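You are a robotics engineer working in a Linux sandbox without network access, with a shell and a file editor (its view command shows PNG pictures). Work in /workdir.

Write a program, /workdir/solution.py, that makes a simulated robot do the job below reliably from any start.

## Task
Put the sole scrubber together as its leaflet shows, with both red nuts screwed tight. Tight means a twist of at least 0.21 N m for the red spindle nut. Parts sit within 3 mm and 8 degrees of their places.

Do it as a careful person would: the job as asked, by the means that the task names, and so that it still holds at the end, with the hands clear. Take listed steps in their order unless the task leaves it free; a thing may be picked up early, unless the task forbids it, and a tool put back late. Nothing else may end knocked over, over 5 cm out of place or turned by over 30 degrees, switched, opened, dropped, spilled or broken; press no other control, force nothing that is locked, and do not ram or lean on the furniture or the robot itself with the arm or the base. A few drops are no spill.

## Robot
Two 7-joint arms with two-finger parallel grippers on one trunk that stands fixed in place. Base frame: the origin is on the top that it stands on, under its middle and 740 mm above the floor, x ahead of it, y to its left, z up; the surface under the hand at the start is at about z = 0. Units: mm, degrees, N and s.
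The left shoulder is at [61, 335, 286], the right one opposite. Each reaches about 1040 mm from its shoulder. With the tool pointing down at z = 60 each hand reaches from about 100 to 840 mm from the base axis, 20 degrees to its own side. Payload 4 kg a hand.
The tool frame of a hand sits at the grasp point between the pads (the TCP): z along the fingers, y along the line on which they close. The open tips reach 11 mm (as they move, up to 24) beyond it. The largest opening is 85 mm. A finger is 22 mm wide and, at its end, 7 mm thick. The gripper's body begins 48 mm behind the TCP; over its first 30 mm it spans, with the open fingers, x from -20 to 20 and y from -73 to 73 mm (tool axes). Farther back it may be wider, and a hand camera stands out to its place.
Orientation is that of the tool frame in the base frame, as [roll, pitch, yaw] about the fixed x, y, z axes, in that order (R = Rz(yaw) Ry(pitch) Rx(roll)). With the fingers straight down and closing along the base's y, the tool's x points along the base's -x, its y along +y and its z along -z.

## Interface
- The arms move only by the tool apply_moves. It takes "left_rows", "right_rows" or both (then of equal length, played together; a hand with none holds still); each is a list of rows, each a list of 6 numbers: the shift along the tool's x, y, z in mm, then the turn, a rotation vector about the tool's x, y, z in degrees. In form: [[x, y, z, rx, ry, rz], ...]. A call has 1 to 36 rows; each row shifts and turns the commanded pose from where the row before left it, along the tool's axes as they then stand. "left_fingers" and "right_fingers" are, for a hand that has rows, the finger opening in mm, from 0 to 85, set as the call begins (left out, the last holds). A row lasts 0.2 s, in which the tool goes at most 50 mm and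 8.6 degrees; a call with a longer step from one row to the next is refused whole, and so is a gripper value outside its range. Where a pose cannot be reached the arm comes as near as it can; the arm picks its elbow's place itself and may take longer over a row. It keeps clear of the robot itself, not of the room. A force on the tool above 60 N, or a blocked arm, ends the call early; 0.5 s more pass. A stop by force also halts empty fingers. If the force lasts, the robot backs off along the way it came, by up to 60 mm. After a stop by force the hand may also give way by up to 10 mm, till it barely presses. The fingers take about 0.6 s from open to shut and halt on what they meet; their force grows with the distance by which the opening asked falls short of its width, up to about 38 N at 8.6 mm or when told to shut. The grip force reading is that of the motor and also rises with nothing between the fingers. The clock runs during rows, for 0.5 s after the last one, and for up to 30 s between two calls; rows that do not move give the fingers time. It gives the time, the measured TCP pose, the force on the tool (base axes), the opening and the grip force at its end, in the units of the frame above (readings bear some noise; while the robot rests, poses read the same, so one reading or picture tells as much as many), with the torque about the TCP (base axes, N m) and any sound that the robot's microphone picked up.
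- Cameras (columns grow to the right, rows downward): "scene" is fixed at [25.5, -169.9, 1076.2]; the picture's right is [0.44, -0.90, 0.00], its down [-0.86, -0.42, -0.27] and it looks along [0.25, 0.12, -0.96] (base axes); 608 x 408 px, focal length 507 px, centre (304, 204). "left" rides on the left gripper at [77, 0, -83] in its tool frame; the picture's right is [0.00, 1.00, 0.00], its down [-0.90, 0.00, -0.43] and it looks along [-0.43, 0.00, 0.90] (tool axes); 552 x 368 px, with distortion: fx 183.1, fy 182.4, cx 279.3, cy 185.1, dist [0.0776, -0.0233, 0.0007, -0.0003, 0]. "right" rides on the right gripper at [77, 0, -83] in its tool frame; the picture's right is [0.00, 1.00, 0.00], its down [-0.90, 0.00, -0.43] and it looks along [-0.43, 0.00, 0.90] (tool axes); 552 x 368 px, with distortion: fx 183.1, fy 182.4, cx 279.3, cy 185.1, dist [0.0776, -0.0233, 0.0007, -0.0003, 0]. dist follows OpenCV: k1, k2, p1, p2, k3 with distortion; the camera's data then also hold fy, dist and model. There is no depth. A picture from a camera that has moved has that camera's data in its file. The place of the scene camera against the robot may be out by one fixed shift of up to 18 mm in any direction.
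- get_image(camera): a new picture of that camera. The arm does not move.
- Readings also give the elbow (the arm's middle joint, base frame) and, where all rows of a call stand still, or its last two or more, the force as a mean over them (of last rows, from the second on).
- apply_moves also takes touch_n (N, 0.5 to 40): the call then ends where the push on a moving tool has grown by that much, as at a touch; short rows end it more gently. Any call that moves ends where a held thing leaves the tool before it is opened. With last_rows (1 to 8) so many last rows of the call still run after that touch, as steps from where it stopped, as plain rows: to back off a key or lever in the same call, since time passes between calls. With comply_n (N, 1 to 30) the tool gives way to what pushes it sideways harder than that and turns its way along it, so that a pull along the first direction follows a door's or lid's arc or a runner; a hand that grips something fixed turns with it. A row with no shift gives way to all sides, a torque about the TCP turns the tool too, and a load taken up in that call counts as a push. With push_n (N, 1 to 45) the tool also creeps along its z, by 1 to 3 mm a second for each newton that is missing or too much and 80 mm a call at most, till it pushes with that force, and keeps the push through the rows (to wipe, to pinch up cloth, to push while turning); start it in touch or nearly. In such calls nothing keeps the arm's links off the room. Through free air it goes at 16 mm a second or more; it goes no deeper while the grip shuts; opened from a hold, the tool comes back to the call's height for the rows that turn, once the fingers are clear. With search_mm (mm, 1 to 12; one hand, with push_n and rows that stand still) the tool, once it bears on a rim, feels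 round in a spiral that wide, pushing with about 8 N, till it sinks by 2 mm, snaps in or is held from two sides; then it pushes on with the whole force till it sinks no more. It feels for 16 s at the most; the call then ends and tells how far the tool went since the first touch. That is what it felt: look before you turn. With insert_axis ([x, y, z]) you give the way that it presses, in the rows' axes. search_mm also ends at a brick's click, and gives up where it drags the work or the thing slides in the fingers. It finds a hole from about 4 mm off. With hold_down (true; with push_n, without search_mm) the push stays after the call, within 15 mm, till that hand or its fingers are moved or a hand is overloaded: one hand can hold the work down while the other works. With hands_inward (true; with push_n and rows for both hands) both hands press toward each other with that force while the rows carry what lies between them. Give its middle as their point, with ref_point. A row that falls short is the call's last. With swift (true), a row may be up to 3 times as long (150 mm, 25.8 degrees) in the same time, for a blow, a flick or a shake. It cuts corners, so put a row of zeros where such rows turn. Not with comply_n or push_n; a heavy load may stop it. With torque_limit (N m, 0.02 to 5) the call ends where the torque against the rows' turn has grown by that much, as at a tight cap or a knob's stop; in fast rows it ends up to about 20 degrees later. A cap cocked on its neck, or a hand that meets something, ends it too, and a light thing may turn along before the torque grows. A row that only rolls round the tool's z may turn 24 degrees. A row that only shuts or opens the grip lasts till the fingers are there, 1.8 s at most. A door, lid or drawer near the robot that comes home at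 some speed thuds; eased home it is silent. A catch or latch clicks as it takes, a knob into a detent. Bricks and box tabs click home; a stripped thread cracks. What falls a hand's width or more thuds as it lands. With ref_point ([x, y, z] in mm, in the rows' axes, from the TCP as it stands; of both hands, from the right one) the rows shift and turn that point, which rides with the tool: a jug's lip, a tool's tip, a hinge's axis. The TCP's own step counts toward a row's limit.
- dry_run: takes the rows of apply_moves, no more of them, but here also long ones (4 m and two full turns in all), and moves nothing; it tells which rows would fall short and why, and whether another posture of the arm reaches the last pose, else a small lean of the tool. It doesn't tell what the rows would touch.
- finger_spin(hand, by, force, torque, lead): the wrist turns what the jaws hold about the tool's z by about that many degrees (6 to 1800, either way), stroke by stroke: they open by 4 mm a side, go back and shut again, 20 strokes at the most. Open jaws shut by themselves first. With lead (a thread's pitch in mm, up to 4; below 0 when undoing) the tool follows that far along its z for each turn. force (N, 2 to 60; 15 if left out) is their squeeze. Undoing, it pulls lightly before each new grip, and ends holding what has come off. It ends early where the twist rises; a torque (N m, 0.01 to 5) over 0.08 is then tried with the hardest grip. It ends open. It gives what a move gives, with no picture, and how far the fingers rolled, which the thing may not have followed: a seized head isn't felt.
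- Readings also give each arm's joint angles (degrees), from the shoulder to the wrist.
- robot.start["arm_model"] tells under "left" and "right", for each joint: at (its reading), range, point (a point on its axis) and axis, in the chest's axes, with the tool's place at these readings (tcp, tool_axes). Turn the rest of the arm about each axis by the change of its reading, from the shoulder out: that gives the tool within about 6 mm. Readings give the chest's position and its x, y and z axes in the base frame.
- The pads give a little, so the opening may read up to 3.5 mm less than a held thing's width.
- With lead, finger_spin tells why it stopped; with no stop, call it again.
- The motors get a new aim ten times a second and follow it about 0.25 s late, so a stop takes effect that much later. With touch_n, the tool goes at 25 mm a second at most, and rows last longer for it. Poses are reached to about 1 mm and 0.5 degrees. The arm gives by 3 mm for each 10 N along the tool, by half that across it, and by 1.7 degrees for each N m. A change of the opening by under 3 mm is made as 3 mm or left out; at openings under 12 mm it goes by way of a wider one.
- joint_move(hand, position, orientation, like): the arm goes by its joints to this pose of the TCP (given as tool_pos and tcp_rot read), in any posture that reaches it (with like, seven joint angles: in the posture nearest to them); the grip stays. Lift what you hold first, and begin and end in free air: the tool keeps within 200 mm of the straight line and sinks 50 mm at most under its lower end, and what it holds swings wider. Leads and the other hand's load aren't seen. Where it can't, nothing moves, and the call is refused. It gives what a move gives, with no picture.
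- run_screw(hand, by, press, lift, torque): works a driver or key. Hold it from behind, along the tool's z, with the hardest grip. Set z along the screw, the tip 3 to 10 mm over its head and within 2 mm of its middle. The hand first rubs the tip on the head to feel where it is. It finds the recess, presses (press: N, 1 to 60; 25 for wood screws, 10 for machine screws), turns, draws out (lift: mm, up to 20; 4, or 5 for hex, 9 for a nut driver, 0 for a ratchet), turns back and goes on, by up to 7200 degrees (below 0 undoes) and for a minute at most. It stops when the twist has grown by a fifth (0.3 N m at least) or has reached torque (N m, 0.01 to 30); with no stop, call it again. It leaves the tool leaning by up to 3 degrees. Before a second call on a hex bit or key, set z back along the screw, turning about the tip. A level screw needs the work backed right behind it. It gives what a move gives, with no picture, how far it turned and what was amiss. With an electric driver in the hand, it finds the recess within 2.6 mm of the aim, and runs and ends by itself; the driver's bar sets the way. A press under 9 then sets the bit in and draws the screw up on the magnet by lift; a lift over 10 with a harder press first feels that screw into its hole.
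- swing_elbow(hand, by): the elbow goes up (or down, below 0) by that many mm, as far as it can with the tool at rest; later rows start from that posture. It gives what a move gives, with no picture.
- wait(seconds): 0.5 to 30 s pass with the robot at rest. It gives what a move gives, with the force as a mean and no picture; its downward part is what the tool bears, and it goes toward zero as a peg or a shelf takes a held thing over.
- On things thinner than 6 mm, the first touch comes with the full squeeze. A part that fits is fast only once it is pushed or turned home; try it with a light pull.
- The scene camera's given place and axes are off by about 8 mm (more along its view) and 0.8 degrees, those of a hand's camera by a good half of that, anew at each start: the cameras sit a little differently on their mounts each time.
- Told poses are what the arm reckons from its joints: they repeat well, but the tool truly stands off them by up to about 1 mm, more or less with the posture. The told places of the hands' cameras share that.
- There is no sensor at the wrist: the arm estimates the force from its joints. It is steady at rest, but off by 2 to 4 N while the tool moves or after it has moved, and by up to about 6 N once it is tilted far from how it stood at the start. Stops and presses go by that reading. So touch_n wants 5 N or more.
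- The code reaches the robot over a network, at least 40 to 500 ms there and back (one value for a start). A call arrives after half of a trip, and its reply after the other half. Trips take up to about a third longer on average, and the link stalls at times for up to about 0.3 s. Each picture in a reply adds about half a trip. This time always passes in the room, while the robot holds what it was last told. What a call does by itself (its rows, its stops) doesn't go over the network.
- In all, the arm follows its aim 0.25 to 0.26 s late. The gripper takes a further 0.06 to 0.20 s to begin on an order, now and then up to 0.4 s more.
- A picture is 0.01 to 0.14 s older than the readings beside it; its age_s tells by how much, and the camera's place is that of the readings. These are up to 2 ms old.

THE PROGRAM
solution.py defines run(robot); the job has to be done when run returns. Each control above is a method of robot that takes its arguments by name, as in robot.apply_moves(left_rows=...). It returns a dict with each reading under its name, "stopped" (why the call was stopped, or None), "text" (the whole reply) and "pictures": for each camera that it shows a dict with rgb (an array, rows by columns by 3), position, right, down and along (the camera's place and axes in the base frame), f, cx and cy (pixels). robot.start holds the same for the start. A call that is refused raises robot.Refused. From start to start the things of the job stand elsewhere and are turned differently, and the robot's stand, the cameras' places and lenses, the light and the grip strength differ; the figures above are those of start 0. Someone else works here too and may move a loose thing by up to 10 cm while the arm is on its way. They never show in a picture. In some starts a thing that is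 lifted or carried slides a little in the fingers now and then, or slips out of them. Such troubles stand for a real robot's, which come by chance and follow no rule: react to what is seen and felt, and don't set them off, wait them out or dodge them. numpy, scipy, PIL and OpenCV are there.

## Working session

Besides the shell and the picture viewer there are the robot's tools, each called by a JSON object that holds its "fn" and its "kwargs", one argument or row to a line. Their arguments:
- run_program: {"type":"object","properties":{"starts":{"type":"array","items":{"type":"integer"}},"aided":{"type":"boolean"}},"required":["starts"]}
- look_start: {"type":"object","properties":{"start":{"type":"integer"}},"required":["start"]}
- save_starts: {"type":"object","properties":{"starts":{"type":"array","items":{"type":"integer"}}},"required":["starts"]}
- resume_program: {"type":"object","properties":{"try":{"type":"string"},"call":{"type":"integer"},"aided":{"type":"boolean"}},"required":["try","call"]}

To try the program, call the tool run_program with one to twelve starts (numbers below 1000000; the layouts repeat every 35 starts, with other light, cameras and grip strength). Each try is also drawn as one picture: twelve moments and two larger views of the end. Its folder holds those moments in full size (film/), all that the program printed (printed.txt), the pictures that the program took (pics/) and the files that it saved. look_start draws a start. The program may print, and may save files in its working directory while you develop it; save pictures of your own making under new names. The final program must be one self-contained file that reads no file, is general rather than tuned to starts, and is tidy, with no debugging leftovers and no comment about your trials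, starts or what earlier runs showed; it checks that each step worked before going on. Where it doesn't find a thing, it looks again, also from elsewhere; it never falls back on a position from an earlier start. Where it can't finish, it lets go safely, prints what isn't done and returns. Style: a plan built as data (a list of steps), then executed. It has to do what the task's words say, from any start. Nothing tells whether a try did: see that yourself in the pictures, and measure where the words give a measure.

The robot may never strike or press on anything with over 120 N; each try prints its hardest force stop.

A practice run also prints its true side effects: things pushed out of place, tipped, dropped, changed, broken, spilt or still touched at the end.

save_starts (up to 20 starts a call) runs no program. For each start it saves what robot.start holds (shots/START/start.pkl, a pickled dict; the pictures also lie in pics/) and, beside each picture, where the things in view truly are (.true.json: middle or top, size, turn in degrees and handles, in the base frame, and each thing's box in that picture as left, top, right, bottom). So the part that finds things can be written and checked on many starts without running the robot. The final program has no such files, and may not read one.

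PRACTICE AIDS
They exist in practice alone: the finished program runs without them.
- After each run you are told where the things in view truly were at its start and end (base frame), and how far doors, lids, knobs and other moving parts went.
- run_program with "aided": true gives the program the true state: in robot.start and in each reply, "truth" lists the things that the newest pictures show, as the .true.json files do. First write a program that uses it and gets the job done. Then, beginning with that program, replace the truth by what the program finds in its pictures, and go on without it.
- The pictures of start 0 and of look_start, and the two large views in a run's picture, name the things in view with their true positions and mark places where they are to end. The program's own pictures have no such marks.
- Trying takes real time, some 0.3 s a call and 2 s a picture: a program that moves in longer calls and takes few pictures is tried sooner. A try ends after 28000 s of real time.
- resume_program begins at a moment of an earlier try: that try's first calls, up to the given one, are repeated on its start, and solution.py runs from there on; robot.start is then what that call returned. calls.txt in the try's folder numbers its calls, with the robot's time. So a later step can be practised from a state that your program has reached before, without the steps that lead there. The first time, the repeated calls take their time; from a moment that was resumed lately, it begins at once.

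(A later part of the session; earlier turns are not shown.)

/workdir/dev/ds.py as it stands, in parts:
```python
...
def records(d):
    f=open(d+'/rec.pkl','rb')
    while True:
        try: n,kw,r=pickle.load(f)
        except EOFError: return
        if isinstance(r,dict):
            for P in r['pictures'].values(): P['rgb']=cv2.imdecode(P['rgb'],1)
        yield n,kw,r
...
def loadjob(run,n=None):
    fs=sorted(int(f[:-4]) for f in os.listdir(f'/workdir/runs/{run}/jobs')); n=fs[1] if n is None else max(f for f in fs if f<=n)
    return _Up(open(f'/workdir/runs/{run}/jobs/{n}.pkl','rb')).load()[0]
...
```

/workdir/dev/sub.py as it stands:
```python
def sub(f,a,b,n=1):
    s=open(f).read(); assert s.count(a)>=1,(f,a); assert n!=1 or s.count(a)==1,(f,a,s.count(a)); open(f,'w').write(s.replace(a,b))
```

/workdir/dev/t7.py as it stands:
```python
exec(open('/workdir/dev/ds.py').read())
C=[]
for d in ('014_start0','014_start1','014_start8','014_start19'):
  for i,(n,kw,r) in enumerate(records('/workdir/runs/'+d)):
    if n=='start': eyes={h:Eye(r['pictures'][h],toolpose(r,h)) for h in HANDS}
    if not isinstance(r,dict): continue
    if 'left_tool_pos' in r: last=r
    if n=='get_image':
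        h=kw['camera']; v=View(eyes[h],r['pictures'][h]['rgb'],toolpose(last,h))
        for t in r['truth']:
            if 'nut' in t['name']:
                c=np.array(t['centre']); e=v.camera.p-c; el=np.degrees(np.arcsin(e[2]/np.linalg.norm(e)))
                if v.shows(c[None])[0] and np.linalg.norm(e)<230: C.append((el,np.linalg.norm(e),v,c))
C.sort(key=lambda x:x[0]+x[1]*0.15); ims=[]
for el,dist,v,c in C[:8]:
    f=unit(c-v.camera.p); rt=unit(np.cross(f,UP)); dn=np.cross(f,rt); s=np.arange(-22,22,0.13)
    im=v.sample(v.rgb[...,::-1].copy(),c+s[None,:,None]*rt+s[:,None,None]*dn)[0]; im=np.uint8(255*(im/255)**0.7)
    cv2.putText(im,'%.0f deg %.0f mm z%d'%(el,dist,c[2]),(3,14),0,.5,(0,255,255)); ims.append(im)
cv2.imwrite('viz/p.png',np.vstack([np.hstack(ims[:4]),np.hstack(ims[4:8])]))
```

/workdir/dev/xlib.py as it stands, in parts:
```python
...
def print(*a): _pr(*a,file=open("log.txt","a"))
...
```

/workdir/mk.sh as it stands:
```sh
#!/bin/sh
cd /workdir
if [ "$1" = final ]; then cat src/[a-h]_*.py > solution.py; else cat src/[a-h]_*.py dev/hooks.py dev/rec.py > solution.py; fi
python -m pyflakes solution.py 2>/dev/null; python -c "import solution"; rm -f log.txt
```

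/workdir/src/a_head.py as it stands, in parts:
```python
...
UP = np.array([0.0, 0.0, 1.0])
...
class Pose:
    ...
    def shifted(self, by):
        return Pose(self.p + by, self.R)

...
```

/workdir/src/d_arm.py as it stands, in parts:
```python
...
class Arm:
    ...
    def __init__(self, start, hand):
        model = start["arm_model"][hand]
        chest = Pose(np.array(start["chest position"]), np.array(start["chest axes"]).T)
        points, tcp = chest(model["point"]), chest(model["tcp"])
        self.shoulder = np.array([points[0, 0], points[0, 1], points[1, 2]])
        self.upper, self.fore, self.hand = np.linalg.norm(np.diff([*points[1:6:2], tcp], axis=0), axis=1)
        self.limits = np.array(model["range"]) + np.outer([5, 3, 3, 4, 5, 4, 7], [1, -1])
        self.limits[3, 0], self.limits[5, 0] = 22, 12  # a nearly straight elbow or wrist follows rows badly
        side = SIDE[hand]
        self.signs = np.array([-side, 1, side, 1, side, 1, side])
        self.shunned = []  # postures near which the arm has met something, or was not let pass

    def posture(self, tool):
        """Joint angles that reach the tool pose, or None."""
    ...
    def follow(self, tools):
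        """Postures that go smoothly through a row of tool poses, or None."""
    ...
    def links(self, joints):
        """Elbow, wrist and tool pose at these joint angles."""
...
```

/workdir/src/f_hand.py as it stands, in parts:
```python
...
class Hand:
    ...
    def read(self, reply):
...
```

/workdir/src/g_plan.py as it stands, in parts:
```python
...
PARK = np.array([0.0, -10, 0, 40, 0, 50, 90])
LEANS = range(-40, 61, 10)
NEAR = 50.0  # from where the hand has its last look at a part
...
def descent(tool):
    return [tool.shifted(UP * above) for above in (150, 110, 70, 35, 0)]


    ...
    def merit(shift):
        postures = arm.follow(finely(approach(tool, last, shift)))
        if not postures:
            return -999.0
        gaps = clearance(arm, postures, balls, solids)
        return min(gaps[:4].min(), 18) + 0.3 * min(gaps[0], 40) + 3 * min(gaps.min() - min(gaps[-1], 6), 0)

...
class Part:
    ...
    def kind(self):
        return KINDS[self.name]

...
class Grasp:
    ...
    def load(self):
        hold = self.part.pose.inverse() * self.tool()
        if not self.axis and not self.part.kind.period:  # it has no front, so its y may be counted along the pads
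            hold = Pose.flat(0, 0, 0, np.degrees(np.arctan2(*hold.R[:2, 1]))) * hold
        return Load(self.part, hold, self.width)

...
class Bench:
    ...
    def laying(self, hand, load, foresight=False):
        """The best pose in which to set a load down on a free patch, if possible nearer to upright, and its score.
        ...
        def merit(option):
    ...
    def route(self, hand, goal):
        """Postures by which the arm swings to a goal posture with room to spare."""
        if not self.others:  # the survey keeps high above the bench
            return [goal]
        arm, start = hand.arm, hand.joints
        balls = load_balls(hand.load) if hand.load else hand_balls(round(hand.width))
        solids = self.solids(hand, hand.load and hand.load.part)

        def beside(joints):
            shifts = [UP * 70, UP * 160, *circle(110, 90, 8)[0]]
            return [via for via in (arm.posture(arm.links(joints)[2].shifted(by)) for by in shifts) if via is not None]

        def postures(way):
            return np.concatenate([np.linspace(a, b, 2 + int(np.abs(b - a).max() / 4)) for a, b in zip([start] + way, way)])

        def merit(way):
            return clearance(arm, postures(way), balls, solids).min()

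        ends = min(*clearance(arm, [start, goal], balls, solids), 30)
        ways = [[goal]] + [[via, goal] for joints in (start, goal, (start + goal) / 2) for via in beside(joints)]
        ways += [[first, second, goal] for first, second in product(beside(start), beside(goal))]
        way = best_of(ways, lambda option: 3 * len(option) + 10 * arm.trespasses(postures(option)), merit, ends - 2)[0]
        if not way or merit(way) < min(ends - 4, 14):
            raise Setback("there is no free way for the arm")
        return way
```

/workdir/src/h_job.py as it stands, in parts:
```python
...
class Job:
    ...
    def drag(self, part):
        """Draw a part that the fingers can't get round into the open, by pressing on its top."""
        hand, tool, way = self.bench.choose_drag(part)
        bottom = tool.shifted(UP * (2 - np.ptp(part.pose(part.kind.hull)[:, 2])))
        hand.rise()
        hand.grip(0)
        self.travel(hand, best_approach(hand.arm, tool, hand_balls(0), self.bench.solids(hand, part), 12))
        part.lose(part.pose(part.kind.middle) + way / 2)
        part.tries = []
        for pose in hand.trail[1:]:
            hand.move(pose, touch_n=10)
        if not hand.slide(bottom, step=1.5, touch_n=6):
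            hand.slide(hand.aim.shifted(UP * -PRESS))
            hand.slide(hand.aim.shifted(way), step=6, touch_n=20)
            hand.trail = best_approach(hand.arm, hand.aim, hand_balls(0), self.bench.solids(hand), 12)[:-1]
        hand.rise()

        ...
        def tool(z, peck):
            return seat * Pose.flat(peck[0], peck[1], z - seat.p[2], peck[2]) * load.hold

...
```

```bash
cd /workdir; cp -r src /tmp/src_038; cat > /tmp/e.py <<'E'
exec(open('dev/sub.py').read())
sub('src/d_arm.py','''        self.limits[3, 0], self.limits[5, 0] = 22, 12  # a nearly straight elbow or wrist follows rows badly
''','''        self.limits[0, 1] = 86  # the arm stays in front of the trunk
        self.limits[3, 0], self.limits[5, 0] = 22, 12  # a nearly straight elbow or wrist follows rows badly
''')
sub('src/g_plan.py','''            return [via for via in (arm.posture(arm.links(joints)[2].shifted(by)) for by in shifts) if via is not None]
''','''            vias = [arm.posture(arm.links(joints)[2].shifted(by)) for by in shifts]
            return [via for via in vias if via is not None] + [np.r_[joints[0], TUCKED, joints[6]]]
''')
sub('src/g_plan.py','''        if not way or merit(way) < min(ends - 4, 14):
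            raise''','''        if not way or merit(way) < min(ends - 4, 14):
            arm.shunned.append(goal)
            raise''')
sub('src/g_plan.py','''LEANS = range''','''TUCKED = np.array([0.0, 0, 95, 0, 85])  # the middle joints of an arm that is drawn in, with the hand hanging high
LEANS = range''')
sub('src/h_job.py','''        bottom = tool.shifted(UP * (2 - np.ptp(part.pose(part.kind.hull)[:, 2])))
''','''        heights = part.pose(part.kind.hull)[:, 2]
        bottom = tool.shifted(UP * (max(heights.min() - 10, 2) - heights.max()))
''')
E
python /tmp/e.py; cat > /tmp/r1.py <<'E'
exec(open('/workdir/dev/ds.py').read())
job=loadjob('038_start79',780); b=job.bench
h=job.hands[1]
for i,(n,kw,r) in enumerate(records('/workdir/runs/038_start79')):
    if i==777: h.read(r); break
h.load=None
t=time.time(); print(b.route(h,PARK),time.time()-t)
print(h.arm.links(np.r_[0,TUCKED,0])[2])
job=loadjob('038_start70',280); b=job.bench
h=job.hands[1]
for x in job.hands: x.arm.limits[0,1]=86
pose,sc=b.laying(h,h.load,foresight=True); print(pose.p,pose.R,sc)
tools=descent(pose*h.load.hold); P=h.arm.follow(tools); print(P[0],b.route(h,P[0]))
E
python /tmp/r1.py; cat /tmp/t7.py | head -40
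```

```text
[array([ 70.1,   0. ,   0. ,  95. ,   0. ,  85. , -66.9]), array([  0., -10.,   0.,  40.,   0.,  50.,  90.])] 0.12160253524780273
Pose(p=array([373.35, 330.09, 369.77]), R=array([[ 1., -0., -0.],
       [-0., -1.,  0.],
       [-0., -0., -1.]]))
[ 520. -337.   45.] [[-0. -1. -0.]
 [-0.  0. -1.]
 [ 1.  0. -0.]] -13.050929990294033
[  78.25   70.75    0.     41.93   75.28   72.04 -108.27] [array([ 18.48,  16.56,   0.  ,  71.9 ,  17.2 , 104.48,  32.19]), array([  78.25,   70.75,    0.  ,   41.93,   75.28,   72.04, -108.27])]
exec(open('/workdir/dev/ds.py').read())
import collections
res=collections.defaultdict(list)
for run in ['033_start11','033_start1','033_start2','033_start17','033_start4','031_start6','031_start48','031_start12']:
    job,V=shots(run); H=job.bench.housing['right']
    for v in V:
        if v.n<62 or v.grip>5: continue
        for side in (-1,1):
            ax=H([0,side*80,0])
            on=sorted([(t['centre'][2],kindof(t['name'])) for t in v.truth if np.hypot(*(np.array(t['centre'])-ax)[:2])<4])
            if not on or np.linalg.norm(v.camera.p-ax-UP*on[-1][0])>330 or on[-1][1]=='nut': continue
            z,name=on[-1]; top=z+KINDS[name].height/2
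            nxt={'flange':'black ring','black ring':'blue ring','blue ring':'white ring','white ring':'flange'}[name]
            for nm,foot,truth in ((name,top-KINDS[name].height,True),(nxt,top,False)):
                if foot>125: continue
                seat=H*Pose.flat(0,side*80,foot)
                if not showing([v],seat([0,0,KINDS[nm].height])): continue
                c=v.sample(v.colours(),seat([circle(11.5,KINDS[nm].height)[0]]))[0][0]
                res[nm,foot>100,truth].append((on_seat([v],nm,seat),np.mean(tint(c,'orange')>0.1),run,v.n))
for k in sorted(res):
    a=res[k]; print(k,len(a),'pos rate %.2f'%np.mean([x[0] for x in a]),'orange share pct',np.percentile([x[1] for x in a],[0,10,50,90,100]))
```

```bash
cd /workdir; ./mk.sh; timeout 500 python /tmp/t7.py
```

```text
('black ring', False, False) 55 pos rate 0.00 orange share pct [0. 0. 0. 0. 0.]
('black ring', False, True) 27 pos rate 1.00 orange share pct [0.88 0.89 1.   1.   1.  ]
('blue ring', False, False) 26 pos rate 0.00 orange share pct [0.19 0.45 0.59 0.7  0.72]
('blue ring', False, True) 28 pos rate 1.00 orange share pct [0.75 0.75 0.8  0.84 1.  ]
('flange', False, True) 60 pos rate 1.00 orange share pct [0. 0. 0. 0. 0.]
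('flange', True, False) 43 pos rate 0.00 orange share pct [0.19 0.41 0.72 0.84 1.  ]
('flange', True, True) 98 pos rate 1.00 orange share pct [0. 0. 0. 0. 0.]
('white ring', True, False) 26 pos rate 0.00 orange share pct [0.   0.02 0.41 0.47 1.  ]
('white ring', True, True) 44 pos rate 1.00 orange share pct [0.78 0.84 0.88 0.91 1.  ]
```

{"fn": "run_program", "kwargs": {
  "starts": [105,106,107,108,109,110,111,112,113,114,115,116],
  "aided": true
}}

```text
start 105: the program crashed; ended at 1408 s after 515 calls; force stops 0; side effects: none; picture: runs/039_start105/film.png
truly, at the start (base frame, mm): black brush ring middle [160.0, -18.0, 9.0], turned 155.0 degrees; blue brush ring middle [486.0, 230.0, 9.0], turned -63.0 degrees; white brush ring middle [392.0, 217.0, 9.0], turned -172.0 degrees; flange middle [310.0, 187.0, 5.0], turned 133.0 degrees; flange middle [213.0, 321.0, 5.0], turned 146.0 degrees; splash guard middle [421.0, 327.0, 31.0], turned 48.0 degrees; black brush ring middle [375.0, -239.0, 9.0], turned 120.0 degrees; blue brush ring middle [399.0, -371.0, 9.0], turned -150.0 degrees; white brush ring middle [293.0, -33.0, 9.0], turned 20.0 degrees; flange middle [265.0, -346.0, 5.0], turned 140.0 degrees; flange middle [277.0, -210.0, 5.0], turned -52.0 degrees; splash guard middle [525.0, -307.0, 31.0], turned 119.0 degrees; flat sole brush middle [175.0, 174.0, 16.0], turned 141.0 degrees; red spindle nut middle [292.0, 264.0, 7.0], turned 159.0 degrees; red spindle nut middle [263.0, -132.0, 7.0], turned 14.0 degrees; scrubber leaflet middle [630.0, -35.0, 133.0], turned -90.0 degrees
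truly, at the end (base frame, mm): black brush ring middle [428.0, -100.0, 74.0], turned 180.0 degrees; blue brush ring middle [428.0, -100.0, 92.0], turned -90.0 degrees; white brush ring middle [428.0, 60.0, 110.0], turned -180.0 degrees; flange middle [428.0, 60.0, 124.0], turned 0.0 degrees; splash guard middle [428.0, 115.0, 81.0], turned -90.0 degrees; black brush ring middle [428.0, 60.0, 74.0], turned 90.0 degrees; blue brush ring middle [428.0, 60.0, 92.0], turned -90.0 degrees; white brush ring middle [428.0, -100.0, 110.0], turned -1.0 degrees; flange middle [428.0, -101.0, 124.0], turned 180.0 degrees; splash guard middle [428.0, -155.0, 81.0], turned -90.0 degrees; flat sole brush middle [429.0, -20.0, 66.0], turned 90.0 degrees; red spindle nut middle [292.0, 264.0, 7.0], turned 159.0 degrees; red spindle nut middle [428.0, -100.0, 142.0], turned 43.0 degrees; scrubber leaflet middle [630.0, -35.0, 133.0], turned -90.0 degrees
Traceback (most recent call last):
  File "solution.py", line 1911, in run
    if robot.start['clock']<1: return _run(REC)
                                      ~~~~^^^^^
  File "solution.py", line 1806, in run
    trouble = job.attempt(*step)
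  File "solution.py", line 1831, in g
    try: r=f(*a,**k)
           ~^^^^^^^^
  File "solution.py", line 1796, in attempt
    return getattr(self, action)(*details)
           ~~~~~~~~~~~~~~~~~~~~~^^^^^^^^^^
  File "solution.py", line 1831, in g
    try: r=f(*a,**k)
           ~^^^^^^^^
  File "solution.py", line 1766, in tighten
    tool = Pose(home([0, 0, 3 + tip_reach(nut.width)]), pointing_down(np.degrees(np.arctan2(y, x)) + 180))
                                          ^^^^^^^^^
AttributeError: 'Part' object has no attribute 'width'

start 106: the program crashed; ended at 1057 s after 460 calls; force stops 0; side effects: none; picture: runs/039_start106/film.png
truly, at the start (base frame, mm): black brush ring middle [411.0, 341.0, 9.0], turned -156.0 degrees; blue brush ring middle [520.0, 284.0, 9.0], turned -128.0 degrees; white brush ring middle [274.0, 167.0, 9.0], turned 42.0 degrees; flange middle [273.0, -83.0, 5.0], turned -71.0 degrees; flange middle [176.0, 213.0, 5.0], turned 143.0 degrees; splash guard middle [394.0, 219.0, 31.0], turned -46.0 degrees; black brush ring middle [597.0, -358.0, 9.0], turned -10.0 degrees; blue brush ring middle [357.0, -282.0, 9.0], turned -172.0 degrees; white brush ring middle [402.0, -403.0, 9.0], turned 93.0 degrees; flange middle [174.0, -130.0, 5.0], turned -111.0 degrees; flange middle [215.0, -14.0, 5.0], turned 107.0 degrees; splash guard middle [204.0, -239.0, 31.0], turned -101.0 degrees; flat sole brush middle [455.0, -278.0, 16.0], turned 152.0 degrees; red spindle nut middle [322.0, 247.0, 7.0], turned 178.0 degrees; red spindle nut middle [312.0, -358.0, 7.0], turned 71.0 degrees; scrubber leaflet middle [627.0, -25.0, 133.0], turned -89.0 degrees
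truly, at the end (base frame, mm): black brush ring middle [428.0, 60.0, 74.0], turned -90.0 degrees; blue brush ring middle [428.0, -100.0, 92.0], turned 89.0 degrees; white brush ring middle [428.0, -100.0, 110.0], turned 0.0 degrees; flange middle [428.0, 60.0, 124.0], turned -180.0 degrees; splash guard middle [428.0, -154.0, 81.0], turned -90.0 degrees; black brush ring middle [428.0, -100.0, 74.0], turned 90.0 degrees; blue brush ring middle [428.0, 60.0, 92.0], turned -180.0 degrees; white brush ring middle [428.0, 60.0, 110.0], turned 180.0 degrees; flange middle [428.0, -101.0, 124.0], turned 90.0 degrees; splash guard middle [429.0, 115.0, 81.0], turned -90.0 degrees; flat sole brush middle [428.0, -20.0, 66.0], turned 90.0 degrees; red spindle nut middle [428.0, -100.0, 142.0], turned 148.0 degrees; red spindle nut middle [312.0, -358.0, 7.0], turned 71.0 degrees; scrubber leaflet middle [627.0, -25.0, 133.0], turned -89.0 degrees
Traceback (most recent call last):
  File "solution.py", line 1911, in run
    if robot.start['clock']<1: return _run(REC)
                                      ~~~~^^^^^
  File "solution.py", line 1806, in run
    trouble = job.attempt(*step)
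  File "solution.py", line 1831, in g
    try: r=f(*a,**k)
           ~^^^^^^^^
  File "solution.py", line 1796, in attempt
    return getattr(self, action)(*details)
           ~~~~~~~~~~~~~~~~~~~~~^^^^^^^^^^
  File "solution.py", line 1831, in g
    try: r=f(*a,**k)
           ~^^^^^^^^
  File "solution.py", line 1766, in tighten
    tool = Pose(home([0, 0, 3 + tip_reach(nut.width)]), pointing_down(np.degrees(np.arctan2(y, x)) + 180))
                                          ^^^^^^^^^
AttributeError: 'Part' object has no attribute 'width'

start 107: the program crashed; ended at 959 s after 431 calls; force stops 0; side effects: none; picture: runs/039_start107/film.png
truly, at the start (base frame, mm): black brush ring middle [117.0, 142.0, 9.0], turned 104.0 degrees; blue brush ring middle [326.0, 242.0, 9.0], turned -3.0 degrees; white brush ring middle [434.0, 320.0, 9.0], turned 105.0 degrees; flange middle [216.0, 59.0, 5.0], turned -108.0 degrees; flange middle [92.0, 47.0, 5.0], turned 37.0 degrees; splash guard middle [289.0, 368.0, 31.0], turned -2.0 degrees; black brush ring middle [413.0, -267.0, 9.0], turned 55.0 degrees; blue brush ring middle [356.0, -163.0, 9.0], turned 13.0 degrees; white brush ring middle [222.0, -188.0, 9.0], turned 164.0 degrees; flange middle [435.0, -166.0, 5.0], turned 92.0 degrees; flange middle [256.0, -325.0, 5.0], turned -77.0 degrees; splash guard middle [141.0, -61.0, 31.0], turned 140.0 degrees; flat sole brush middle [247.0, -96.0, 16.0], turned 77.0 degrees; red spindle nut middle [188.0, 144.0, 7.0], turned 41.0 degrees; red spindle nut middle [562.0, -257.0, 7.0], turned -156.0 degrees; scrubber leaflet middle [570.0, 28.0, 133.0], turned -91.0 degrees
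truly, at the end (base frame, mm): black brush ring middle [378.0, -50.0, 74.0], turned 89.0 degrees; blue brush ring middle [378.0, -50.0, 92.0], turned 1.0 degrees; white brush ring middle [378.0, 110.0, 110.0], turned 89.0 degrees; flange middle [378.0, -50.0, 124.0], turned 90.0 degrees; splash guard middle [377.0, 165.0, 81.0], turned -90.0 degrees; black brush ring middle [378.0, 110.0, 74.0], turned 89.0 degrees; blue brush ring middle [378.0, 110.0, 92.0], turned 91.0 degrees; white brush ring middle [378.0, -50.0, 110.0], turned -180.0 degrees; flange middle [378.0, 110.0, 124.0], turned 1.0 degrees; splash guard middle [379.0, -105.0, 81.0], turned -90.0 degrees; flat sole brush middle [378.0, 30.0, 66.0], turned 90.0 degrees; red spindle nut middle [378.0, -50.0, 142.0], turned 11.0 degrees; red spindle nut middle [562.0, -257.0, 7.0], turned -156.0 degrees; scrubber leaflet middle [570.0, 28.0, 133.0], turned -91.0 degrees
Traceback (most recent call last):
  File "solution.py", line 1911, in run
    if robot.start['clock']<1: return _run(REC)
                                      ~~~~^^^^^
  File "solution.py", line 1806, in run
    trouble = job.attempt(*step)
  File "solution.py", line 1831, in g
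    try: r=f(*a,**k)
           ~^^^^^^^^
  File "solution.py", line 1796, in attempt
    return getattr(self, action)(*details)
           ~~~~~~~~~~~~~~~~~~~~~^^^^^^^^^^
  File "solution.py", line 1831, in g
    try: r=f(*a,**k)
           ~^^^^^^^^
  File "solution.py", line 1766, in tighten
    tool = Pose(home([0, 0, 3 + tip_reach(nut.width)]), pointing_down(np.degrees(np.arctan2(y, x)) + 180))
                                          ^^^^^^^^^
AttributeError: 'Part' object has no attribute 'width'

start 108: the program crashed; ended at 991 s after 446 calls; force stops 0; side effects: none; picture: runs/039_start108/film.png
truly, at the start (base frame, mm): black brush ring middle [193.0, 122.0, 9.0], turned -175.0 degrees; blue brush ring middle [472.0, 205.0, 9.0], turned -176.0 degrees; white brush ring middle [475.0, 307.0, 9.0], turned 134.0 degrees; flange middle [272.0, -4.0, 5.0], turned -62.0 degrees; flange middle [383.0, 267.0, 5.0], turned -169.0 degrees; splash guard middle [271.0, 289.0, 31.0], turned 160.0 degrees; black brush ring middle [193.0, -370.0, 9.0], turned -159.0 degrees; blue brush ring middle [420.0, -365.0, 9.0], turned 15.0 degrees; white brush ring middle [244.0, -119.0, 9.0], turned 113.0 degrees; flange middle [174.0, -282.0, 5.0], turned 68.0 degrees; flange middle [485.0, -230.0, 5.0], turned 86.0 degrees; splash guard middle [269.0, -224.0, 31.0], turned 80.0 degrees; flat sole brush middle [177.0, 12.0, 16.0], turned 25.0 degrees; red spindle nut middle [310.0, 143.0, 7.0], turned 49.0 degrees; red spindle nut middle [395.0, -291.0, 7.0], turned -98.0 degrees; scrubber leaflet middle [623.0, -36.0, 133.0], turned -90.0 degrees
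truly, at the end (base frame, mm): black brush ring middle [428.0, -100.0, 74.0], turned -180.0 degrees; blue brush ring middle [428.0, -100.0, 92.0], turned -176.0 degrees; white brush ring middle [428.0, -100.0, 110.0], turned 89.0 degrees; flange middle [428.0, 60.0, 124.0], turned 91.0 degrees; splash guard middle [428.0, 115.0, 81.0], turned 90.0 degrees; black brush ring middle [428.0, 60.0, 74.0], turned -3.0 degrees; blue brush ring middle [428.0, 60.0, 92.0], turned 90.0 degrees; white brush ring middle [428.0, 60.0, 110.0], turned -179.0 degrees; flange middle [428.0, -100.0, 124.0], turned 0.0 degrees; splash guard middle [428.0, -156.0, 81.0], turned 90.0 degrees; flat sole brush middle [428.0, -20.0, 66.0], turned -90.0 degrees; red spindle nut middle [428.0, -100.0, 142.0], turned 49.0 degrees; red spindle nut middle [395.0, -291.0, 7.0], turned -98.0 degrees; scrubber leaflet middle [623.0, -36.0, 133.0], turned -90.0 degrees
Traceback (most recent call last):
  File "solution.py", line 1911, in run
    if robot.start['clock']<1: return _run(REC)
                                      ~~~~^^^^^
  File "solution.py", line 1806, in run
    trouble = job.attempt(*step)
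  File "solution.py", line 1831, in g
    try: r=f(*a,**k)
           ~^^^^^^^^
  File "solution.py", line 1796, in attempt
    return getattr(self, action)(*details)
           ~~~~~~~~~~~~~~~~~~~~~^^^^^^^^^^
  File "solution.py", line 1831, in g
    try: r=f(*a,**k)
           ~^^^^^^^^
  File "solution.py", line 1766, in tighten
    tool = Pose(home([0, 0, 3 + tip_reach(nut.width)]), pointing_down(np.degrees(np.arctan2(y, x)) + 180))
                                          ^^^^^^^^^
AttributeError: 'Part' object has no attribute 'width'

start 109: the program ran to its end; ended at 6996 s after 2067 calls; force stops 0; side effects: none; picture: runs/039_start109/film.png
truly, at the start (base frame, mm): black brush ring middle [135.0, 185.0, 9.0], turned 12.0 degrees; blue brush ring middle [456.0, 372.0, 9.0], turned 5.0 degrees; white brush ring middle [244.0, 78.0, 9.0], turned 165.0 degrees; flange middle [308.0, 277.0, 5.0], turned -149.0 degrees; flange middle [507.0, 249.0, 5.0], turned -102.0 degrees; splash guard middle [113.0, 14.0, 31.0], turned -82.0 degrees; black brush ring middle [538.0, -295.0, 9.0], turned 47.0 degrees; blue brush ring middle [295.0, -215.0, 9.0], turned 122.0 degrees; white brush ring middle [479.0, -401.0, 9.0], turned -27.0 degrees; flange middle [305.0, -358.0, 5.0], turned -25.0 degrees; flange middle [171.0, -213.0, 5.0], turned 42.0 degrees; splash guard middle [299.0, -107.0, 31.0], turned 106.0 degrees; flat sole brush middle [209.0, -91.0, 16.0], turned 2.0 degrees; red spindle nut middle [164.0, 60.0, 7.0], turned -179.0 degrees; red spindle nut middle [181.0, -326.0, 7.0], turned -130.0 degrees; scrubber leaflet middle [631.0, -2.0, 133.0], turned -90.0 degrees
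truly, at the end (base frame, mm): black brush ring middle [428.0, 60.0, 74.0], turned 0.0 degrees; blue brush ring middle [428.0, 60.0, 92.0], turned -90.0 degrees; white brush ring middle [428.0, -100.0, 110.0], turned 89.0 degrees; splash guard middle [113.0, 14.0, 31.0], turned -82.0 degrees; black brush ring middle [428.0, -100.0, 74.0], turned -1.0 degrees; blue brush ring middle [428.0, -100.0, 92.0], turned 180.0 degrees; white brush ring middle [428.0, 60.0, 110.0], turned 1.0 degrees; flange middle [428.0, -100.0, 124.0], turned 0.0 degrees; flange middle [396.0, 84.0, 70.0], turned 87.0 degrees; splash guard middle [299.0, -107.0, 31.0], turned 106.0 degrees; flat sole brush middle [427.0, -21.0, 66.0], turned 90.0 degrees; red spindle nut middle [164.0, 60.0, 7.0], turned -179.0 degrees; red spindle nut middle [181.0, -326.0, 7.0], turned -130.0 degrees
Stopped, as no flange was found. Not done: [('mount', 'flange', 1), ('mount', 'guard', -1), ('mount', 'guard', 1), ('mount', 'nut', -1), ('tighten', 'nut', -1), ('mount', 'nut', 1), ('tighten', 'nut', 1)]

start 110: the program crashed; ended at 1175 s after 504 calls; force stops 0; side effects: none; picture: runs/039_start110/film.png
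truly, at the start (base frame, mm): black brush ring middle [182.0, 241.0, 9.0], turned -170.0 degrees; blue brush ring middle [484.0, 227.0, 9.0], turned -71.0 degrees; white brush ring middle [596.0, 267.0, 9.0], turned 70.0 degrees; flange middle [297.0, 103.0, 5.0], turned -16.0 degrees; flange middle [203.0, 149.0, 5.0], turned 117.0 degrees; splash guard middle [356.0, 211.0, 31.0], turned 108.0 degrees; black brush ring middle [424.0, -215.0, 9.0], turned 10.0 degrees; blue brush ring middle [508.0, -404.0, 9.0], turned 42.0 degrees; white brush ring middle [335.0, -290.0, 9.0], turned 76.0 degrees; flange middle [226.0, -175.0, 5.0], turned -141.0 degrees; flange middle [438.0, -310.0, 5.0], turned -155.0 degrees; splash guard middle [146.0, -182.0, 31.0], turned 180.0 degrees; flat sole brush middle [245.0, -46.0, 16.0], turned -95.0 degrees; red spindle nut middle [281.0, 271.0, 7.0], turned -44.0 degrees; red spindle nut middle [406.0, -417.0, 7.0], turned 176.0 degrees; worn stud middle [360.0, 420.0, 133.0], turned -90.0 degrees
truly, at the end (base frame, mm): black brush ring middle [428.0, 59.0, 74.0], turned 180.0 degrees; blue brush ring middle [428.0, 59.0, 92.0], turned -90.0 degrees; white brush ring middle [428.0, 60.0, 110.0], turned 180.0 degrees; splash guard middle [428.0, -155.0, 81.0], turned 90.0 degrees; black brush ring middle [428.0, -100.0, 74.0], turned 0.0 degrees; blue brush ring middle [428.0, -100.0, 92.0], turned 93.0 degrees; white brush ring middle [428.0, -101.0, 110.0], turned 90.0 degrees; flange middle [428.0, 60.0, 124.0], turned -1.0 degrees; flange middle [428.0, -100.0, 124.0], turned -91.0 degrees; splash guard middle [428.0, 115.0, 81.0], turned -90.0 degrees; flat sole brush middle [428.0, -20.0, 66.0], turned -90.0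 degrees; red spindle nut middle [428.0, -100.0, 142.0], turned -74.0 degrees; red spindle nut middle [406.0, -417.0, 7.0], turned 176.0 degrees; scrubber leaflet middle [632.0, -20.0, 133.0], turned -90.0 degrees
Traceback (most recent call last):
  File "solution.py", line 1911, in run
    if robot.start['clock']<1: return _run(REC)
                                      ~~~~^^^^^
  File "solution.py", line 1806, in run
    trouble = job.attempt(*step)
  File "solution.py", line 1831, in g
    try: r=f(*a,**k)
           ~^^^^^^^^
  File "solution.py", line 1796, in attempt
    return getattr(self, action)(*details)
           ~~~~~~~~~~~~~~~~~~~~~^^^^^^^^^^
  File "solution.py", line 1831, in g
    try: r=f(*a,**k)
           ~^^^^^^^^
  File "solution.py", line 1766, in tighten
    tool = Pose(home([0, 0, 3 + tip_reach(nut.width)]), pointing_down(np.degrees(np.arctan2(y, x)) + 180))
                                          ^^^^^^^^^
AttributeError: 'Part' object has no attribute 'width'

start 111: the program crashed; ended at 1029 s after 444 calls; force stops 0; side effects: none; picture: runs/039_start111/film.png
truly, at the start (base frame, mm): black brush ring middle [142.0, 200.0, 9.0], turned 9.0 degrees; blue brush ring middle [451.0, 253.0, 9.0], turned 77.0 degrees; white brush ring middle [551.0, 278.0, 9.0], turned 104.0 degrees; flange middle [194.0, 89.0, 5.0], turned -67.0 degrees; flange middle [245.0, 160.0, 5.0], turned -104.0 degrees; splash guard middle [334.0, 235.0, 31.0], turned 149.0 degrees; black brush ring middle [257.0, -247.0, 9.0], turned -36.0 degrees; blue brush ring middle [383.0, -416.0, 9.0], turned -48.0 degrees; white brush ring middle [537.0, -329.0, 9.0], turned -17.0 degrees; flange middle [287.0, -44.0, 5.0], turned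 81.0 degrees; flange middle [357.0, -309.0, 5.0], turned 57.0 degrees; splash guard middle [158.0, -187.0, 31.0], turned -136.0 degrees; flat sole brush middle [189.0, -12.0, 16.0], turned -19.0 degrees; red spindle nut middle [280.0, 45.0, 7.0], turned 165.0 degrees; red spindle nut middle [449.0, -220.0, 7.0], turned 104.0 degrees; worn stud middle [360.0, 420.0, 133.0], turned -90.0 degrees
truly, at the end (base frame, mm): black brush ring middle [428.0, -100.0, 74.0], turned 0.0 degrees; blue brush ring middle [428.0, -100.0, 92.0], turned -1.0 degrees; white brush ring middle [428.0, 60.0, 110.0], turned 180.0 degrees; splash guard middle [428.0, 115.0, 81.0], turned 90.0 degrees; black brush ring middle [428.0, 60.0, 74.0], turned 0.0 degrees; blue brush ring middle [428.0, 60.0, 92.0], turned 4.0 degrees; white brush ring middle [428.0, -100.0, 110.0], turned 0.0 degrees; flange middle [428.0, 60.0, 124.0], turned 180.0 degrees; flange middle [428.0, -100.0, 124.0], turned 90.0 degrees; splash guard middle [428.0, -155.0, 81.0], turned -90.0 degrees; flat sole brush middle [428.0, -20.0, 66.0], turned -90.0 degrees; red spindle nut middle [428.0, -100.0, 142.0], turned 135.0 degrees; red spindle nut middle [449.0, -220.0, 7.0], turned 104.0 degrees; scrubber leaflet middle [637.0, 5.0, 133.0], turned -90.0 degrees
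Traceback (most recent call last):
  File "solution.py", line 1911, in run
    if robot.start['clock']<1: return _run(REC)
                                      ~~~~^^^^^
  File "solution.py", line 1806, in run
    trouble = job.attempt(*step)
  File "solution.py", line 1831, in g
    try: r=f(*a,**k)
           ~^^^^^^^^
  File "solution.py", line 1796, in attempt
    return getattr(self, action)(*details)
           ~~~~~~~~~~~~~~~~~~~~~^^^^^^^^^^
  File "solution.py", line 1831, in g
    try: r=f(*a,**k)
           ~^^^^^^^^
  File "solution.py", line 1766, in tighten
    tool = Pose(home([0, 0, 3 + tip_reach(nut.width)]), pointing_down(np.degrees(np.arctan2(y, x)) + 180))
                                          ^^^^^^^^^
AttributeError: 'Part' object has no attribute 'width'

start 112: the program crashed; ended at 888 s after 406 calls; force stops 0; side effects: none; picture: runs/039_start112/film.png
truly, at the start (base frame, mm): black brush ring middle [567.0, 179.0, 9.0], turned -83.0 degrees; blue brush ring middle [359.0, 210.0, 9.0], turned -108.0 degrees; white brush ring middle [450.0, 164.0, 9.0], turned -82.0 degrees; flange middle [464.0, 290.0, 5.0], turned 86.0 degrees; flange middle [238.0, 182.0, 5.0], turned 101.0 degrees; splash guard middle [356.0, 83.0, 31.0], turned 139.0 degrees; black brush ring middle [535.0, -418.0, 9.0], turned 43.0 degrees; blue brush ring middle [213.0, -306.0, 9.0], turned 0.0 degrees; white brush ring middle [253.0, -54.0, 9.0], turned 8.0 degrees; flange middle [188.0, -214.0, 5.0], turned 39.0 degrees; flange middle [150.0, -139.0, 5.0], turned -170.0 degrees; splash guard middle [348.0, -375.0, 31.0], turned 8.0 degrees; flat sole brush middle [212.0, 59.0, 16.0], turned 78.0 degrees; red spindle nut middle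 [175.0, 154.0, 7.0], turned -30.0 degrees; red spindle nut middle [276.0, -448.0, 7.0], turned -50.0 degrees; worn stud middle [412.0, 320.0, 133.0], turned -90.0 degrees
truly, at the end (base frame, mm): black brush ring middle [428.0, -41.0, 74.0], turned 0.0 degrees; blue brush ring middle [428.0, -40.0, 92.0], turned -90.0 degrees; white brush ring middle [428.0, -40.0, 110.0], turned -89.0 degrees; flange middle [428.0, -40.0, 124.0], turned 89.0 degrees; flange middle [428.0, -201.0, 124.0], turned 90.0 degrees; splash guard middle [428.0, -255.0, 81.0], turned 90.0 degrees; black brush ring middle [428.0, -200.0, 74.0], turned 92.0 degrees; blue brush ring middle [428.0, -201.0, 92.0], turned 1.0 degrees; white brush ring middle [428.0, -200.0, 110.0], turned 0.0 degrees; splash guard middle [428.0, 15.0, 81.0], turned 90.0 degrees; flat sole brush middle [428.0, -120.0, 66.0], turned 90.0 degrees; red spindle nut middle [428.0, -200.0, 142.0], turned -90.0 degrees; red spindle nut middle [276.0, -448.0, 7.0], turned -50.0 degrees; scrubber leaflet middle [619.0, -94.0, 133.0], turned -89.0 degrees
Traceback (most recent call last):
  File "solution.py", line 1911, in run
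    if robot.start['clock']<1: return _run(REC)
                                      ~~~~^^^^^
  File "solution.py", line 1806, in run
    trouble = job.attempt(*step)
  File "solution.py", line 1831, in g
    try: r=f(*a,**k)
           ~^^^^^^^^
  File "solution.py", line 1796, in attempt
    return getattr(self, action)(*details)
           ~~~~~~~~~~~~~~~~~~~~~^^^^^^^^^^
  File "solution.py", line 1831, in g
    try: r=f(*a,**k)
           ~^^^^^^^^
  File "solution.py", line 1766, in tighten
    tool = Pose(home([0, 0, 3 + tip_reach(nut.width)]), pointing_down(np.degrees(np.arctan2(y, x)) + 180))
                                          ^^^^^^^^^
AttributeError: 'Part' object has no attribute 'width'

start 113: the program crashed; ended at 909 s after 412 calls; force stops 0; side effects: none; picture: runs/039_start113/film.png
truly, at the start (base frame, mm): black brush ring middle [281.0, 151.0, 9.0], turned -160.0 degrees; blue brush ring middle [417.0, 260.0, 9.0], turned -51.0 degrees; white brush ring middle [142.0, 73.0, 9.0], turned -106.0 degrees; flange middle [194.0, -247.0, 5.0], turned 165.0 degrees; flange middle [205.0, -173.0, 5.0], turned 116.0 degrees; splash guard middle [424.0, 76.0, 31.0], turned 61.0 degrees; black brush ring middle [423.0, -408.0, 9.0], turned -23.0 degrees; blue brush ring middle [183.0, -350.0, 9.0], turned -55.0 degrees; white brush ring middle [527.0, -447.0, 9.0], turned -40.0 degrees; flange middle [276.0, -324.0, 5.0], turned 137.0 degrees; flange middle [85.0, -484.0, 5.0], turned -160.0 degrees; splash guard middle [306.0, -432.0, 31.0], turned -7.0 degrees; flat sole brush middle [199.0, -57.0, 16.0], turned -26.0 degrees; red spindle nut middle [311.0, 53.0, 7.0], turned -170.0 degrees; scrubber leaflet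 middle [582.0, -170.0, 133.0], turned -90.0 degrees
truly, at the end (base frame, mm): black brush ring middle [378.0, -250.0, 74.0], turned 90.0 degrees; blue brush ring middle [378.0, -90.0, 92.0], turned -90.0 degrees; white brush ring middle [378.0, -90.0, 110.0], turned -180.0 degrees; splash guard middle [378.0, -305.0, 81.0], turned 90.0 degrees; black brush ring middle [378.0, -90.0, 74.0], turned 2.0 degrees; blue brush ring middle [378.0, -250.0, 92.0], turned 0.0 degrees; white brush ring middle [378.0, -250.0, 110.0], turned 0.0 degrees; flange middle [378.0, -250.0, 124.0], turned 90.0 degrees; flange middle [378.0, -90.0, 124.0], turned -94.0 degrees; splash guard middle [379.0, -35.0, 81.0], turned 90.0 degrees; flat sole brush middle [378.0, -170.0, 66.0], turned 90.0 degrees; red spindle nut middle [378.0, -250.0, 142.0], turned 159.0 degrees; red spindle nut middle [79.0, -410.0, 7.0], turned 30.0 degrees; scrubber leaflet middle [582.0, -170.0, 133.0], turned -90.0 degrees
Traceback (most recent call last):
  File "solution.py", line 1911, in run
    if robot.start['clock']<1: return _run(REC)
                                      ~~~~^^^^^
  File "solution.py", line 1806, in run
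    trouble = job.attempt(*step)
  File "solution.py", line 1831, in g
    try: r=f(*a,**k)
           ~^^^^^^^^
  File "solution.py", line 1796, in attempt
    return getattr(self, action)(*details)
           ~~~~~~~~~~~~~~~~~~~~~^^^^^^^^^^
  File "solution.py", line 1831, in g
    try: r=f(*a,**k)
           ~^^^^^^^^
  File "solution.py", line 1766, in tighten
    tool = Pose(home([0, 0, 3 + tip_reach(nut.width)]), pointing_down(np.degrees(np.arctan2(y, x)) + 180))
                                          ^^^^^^^^^
AttributeError: 'Part' object has no attribute 'width'

start 114: the program crashed; ended at 1059 s after 408 calls; force stops 0; side effects: none; picture: runs/039_start114/film.png
truly, at the start (base frame, mm): black brush ring middle [394.0, 141.0, 9.0], turned 82.0 degrees; blue brush ring middle [484.0, 136.0, 9.0], turned -87.0 degrees; white brush ring middle [562.0, 233.0, 9.0], turned -51.0 degrees; flange middle [421.0, 235.0, 5.0], turned -116.0 degrees; flange middle [186.0, 232.0, 5.0], turned -59.0 degrees; splash guard middle [311.0, 245.0, 31.0], turned -165.0 degrees; black brush ring middle [265.0, -339.0, 9.0], turned 180.0 degrees; blue brush ring middle [583.0, -354.0, 9.0], turned -125.0 degrees; white brush ring middle [252.0, -145.0, 9.0], turned -109.0 degrees; flange middle [166.0, -144.0, 5.0], turned 93.0 degrees; flange middle [315.0, -415.0, 5.0], turned 160.0 degrees; splash guard middle [107.0, -210.0, 31.0], turned -80.0 degrees; flat sole brush middle [261.0, 31.0, 16.0], turned 95.0 degrees; red spindle nut middle [250.0, 160.0, 7.0], turned -98.0 degrees; red spindle nut middle [450.0, -431.0, 7.0], turned -86.0 degrees; scrubber leaflet middle [628.0, -59.0, 133.0], turned -89.0 degrees
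truly, at the end (base frame, mm): black brush ring middle [428.0, -150.0, 74.0], turned 90.0 degrees; blue brush ring middle [428.0, 10.0, 92.0], turned -90.0 degrees; white brush ring middle [428.0, 10.0, 110.0], turned 179.0 degrees; flange middle [428.0, -150.0, 124.0], turned -90.0 degrees; splash guard middle [428.0, -205.0, 81.0], turned 90.0 degrees; black brush ring middle [428.0, 10.0, 74.0], turned 180.0 degrees; blue brush ring middle [428.0, -150.0, 92.0], turned -90.0 degrees; white brush ring middle [428.0, -150.0, 110.0], turned -90.0 degrees; flange middle [428.0, 10.0, 124.0], turned 179.0 degrees; splash guard middle [429.0, 65.0, 81.0], turned -90.0 degrees; flat sole brush middle [428.0, -70.0, 66.0], turned 90.0 degrees; red spindle nut middle [250.0, 160.0, 7.0], turned -98.0 degrees; red spindle nut middle [428.0, -150.0, 142.0], turned -58.0 degrees; scrubber leaflet middle [628.0, -59.0, 133.0], turned -89.0 degrees
Traceback (most recent call last):
  File "solution.py", line 1911, in run
    if robot.start['clock']<1: return _run(REC)
                                      ~~~~^^^^^
  File "solution.py", line 1806, in run
    trouble = job.attempt(*step)
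  File "solution.py", line 1831, in g
    try: r=f(*a,**k)
           ~^^^^^^^^
  File "solution.py", line 1796, in attempt
    return getattr(self, action)(*details)
           ~~~~~~~~~~~~~~~~~~~~~^^^^^^^^^^
  File "solution.py", line 1831, in g
    try: r=f(*a,**k)
           ~^^^^^^^^
  File "solution.py", line 1766, in tighten
    tool = Pose(home([0, 0, 3 + tip_reach(nut.width)]), pointing_down(np.degrees(np.arctan2(y, x)) + 180))
                                          ^^^^^^^^^
AttributeError: 'Part' object has no attribute 'width'

start 115: the program crashed; ended at 1003 s after 410 calls; force stops 0; side effects: none; picture: runs/039_start115/film.png
truly, at the start (base frame, mm): black brush ring middle [159.0, 289.0, 9.0], turned -149.0 degrees; blue brush ring middle [386.0, 194.0, 9.0], turned 97.0 degrees; white brush ring middle [447.0, 297.0, 9.0], turned 62.0 degrees; flange middle [274.0, 13.0, 5.0], turned -59.0 degrees; flange middle [178.0, 70.0, 5.0], turned 61.0 degrees; splash guard middle [625.0, 269.0, 31.0], turned -96.0 degrees; black brush ring middle [623.0, -275.0, 9.0], turned 53.0 degrees; blue brush ring middle [419.0, -247.0, 9.0], turned 130.0 degrees; white brush ring middle [587.0, -431.0, 9.0], turned -124.0 degrees; flange middle [300.0, -195.0, 5.0], turned -115.0 degrees; flange middle [237.0, -333.0, 5.0], turned 158.0 degrees; splash guard middle [423.0, -369.0, 31.0], turned 7.0 degrees; flat sole brush middle [188.0, -217.0, 16.0], turned 63.0 degrees; red spindle nut middle [300.0, 138.0, 7.0], turned 169.0 degrees; red spindle nut middle [232.0, -72.0, 7.0], turned -117.0 degrees; scrubber leaflet middle [627.0, 3.0, 133.0], turned -93.0 degrees
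truly, at the end (base frame, mm): black brush ring middle [428.0, 60.0, 74.0], turned -92.0 degrees; blue brush ring middle [428.0, -100.0, 92.0], turned 91.0 degrees; white brush ring middle [428.0, -100.0, 110.0], turned 0.0 degrees; flange middle [428.0, -100.0, 124.0], turned -1.0 degrees; splash guard middle [428.0, 115.0, 81.0], turned -90.0 degrees; black brush ring middle [428.0, -100.0, 74.0], turned 179.0 degrees; blue brush ring middle [428.0, 60.0, 92.0], turned 178.0 degrees; white brush ring middle [428.0, 60.0, 110.0], turned -89.0 degrees; flange middle [428.0, 60.0, 124.0], turned 180.0 degrees; splash guard middle [429.0, -155.0, 81.0], turned 90.0 degrees; flat sole brush middle [428.0, -20.0, 66.0], turned 91.0 degrees; red spindle nut middle [428.0, -100.0, 142.0], turned 169.0 degrees; red spindle nut middle [232.0, -72.0, 7.0], turned -117.0 degrees; scrubber leaflet middle [627.0, 3.0, 133.0], turned -93.0 degrees
Traceback (most recent call last):
  File "solution.py", line 1911, in run
    if robot.start['clock']<1: return _run(REC)
                                      ~~~~^^^^^
  File "solution.py", line 1806, in run
    trouble = job.attempt(*step)
  File "solution.py", line 1831, in g
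    try: r=f(*a,**k)
           ~^^^^^^^^
  File "solution.py", line 1796, in attempt
    return getattr(self, action)(*details)
           ~~~~~~~~~~~~~~~~~~~~~^^^^^^^^^^
  File "solution.py", line 1831, in g
    try: r=f(*a,**k)
           ~^^^^^^^^
  File "solution.py", line 1766, in tighten
    tool = Pose(home([0, 0, 3 + tip_reach(nut.width)]), pointing_down(np.degrees(np.arctan2(y, x)) + 180))
                                          ^^^^^^^^^
AttributeError: 'Part' object has no attribute 'width'

start 116: the program crashed; ended at 953 s after 428 calls; force stops 0; side effects: none; picture: runs/039_start116/film.png
truly, at the start (base frame, mm): black brush ring middle [180.0, 190.0, 9.0], turned -99.0 degrees; blue brush ring middle [572.0, 261.0, 9.0], turned 61.0 degrees; white brush ring middle [301.0, 280.0, 9.0], turned 105.0 degrees; flange middle [219.0, 49.0, 5.0], turned -36.0 degrees; flange middle [291.0, 128.0, 5.0], turned 20.0 degrees; splash guard middle [377.0, 204.0, 31.0], turned 23.0 degrees; black brush ring middle [151.0, -65.0, 9.0], turned -177.0 degrees; blue brush ring middle [439.0, -405.0, 9.0], turned -8.0 degrees; white brush ring middle [217.0, -249.0, 9.0], turned 106.0 degrees; flange middle [475.0, -221.0, 5.0], turned 170.0 degrees; flange middle [410.0, -292.0, 5.0], turned -166.0 degrees; splash guard middle [315.0, -256.0, 31.0], turned -28.0 degrees; flat sole brush middle [297.0, -31.0, 16.0], turned -92.0 degrees; red spindle nut middle [441.0, 364.0, 7.0], turned -65.0 degrees; red spindle nut middle [291.0, -118.0, 7.0], turned 64.0 degrees; scrubber leaflet middle [622.0, -138.0, 133.0], turned -89.0 degrees
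truly, at the end (base frame, mm): black brush ring middle [428.0, -100.0, 74.0], turned 180.0 degrees; blue brush ring middle [428.0, -100.0, 92.0], turned 90.0 degrees; white brush ring middle [428.0, -100.0, 110.0], turned 90.0 degrees; flange middle [428.0, -100.0, 124.0], turned -1.0 degrees; splash guard middle [427.0, -155.0, 81.0], turned -90.0 degrees; black brush ring middle [428.0, 60.0, 74.0], turned -180.0 degrees; blue brush ring middle [428.0, 60.0, 92.0], turned 90.0 degrees; white brush ring middle [428.0, 60.0, 110.0], turned -180.0 degrees; flange middle [428.0, 60.0, 124.0], turned -90.0 degrees; splash guard middle [428.0, 116.0, 81.0], turned -90.0 degrees; flat sole brush middle [428.0, -20.0, 66.0], turned -90.0 degrees; red spindle nut middle [441.0, 364.0, 7.0], turned -65.0 degrees; red spindle nut middle [428.0, -100.0, 142.0], turned 95.0 degrees; scrubber leaflet middle [622.0, -138.0, 133.0], turned -89.0 degrees
Traceback (most recent call last):
  File "solution.py", line 1911, in run
    if robot.start['clock']<1: return _run(REC)
                                      ~~~~^^^^^
  File "solution.py", line 1806, in run
    trouble = job.attempt(*step)
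  File "solution.py", line 1831, in g
    try: r=f(*a,**k)
           ~^^^^^^^^
  File "solution.py", line 1796, in attempt
    return getattr(self, action)(*details)
           ~~~~~~~~~~~~~~~~~~~~~^^^^^^^^^^
  File "solution.py", line 1831, in g
    try: r=f(*a,**k)
           ~^^^^^^^^
  File "solution.py", line 1766, in tighten
    tool = Pose(home([0, 0, 3 + tip_reach(nut.width)]), pointing_down(np.degrees(np.arctan2(y, x)) + 180))
                                          ^^^^^^^^^
AttributeError: 'Part' object has no attribute 'width'
```

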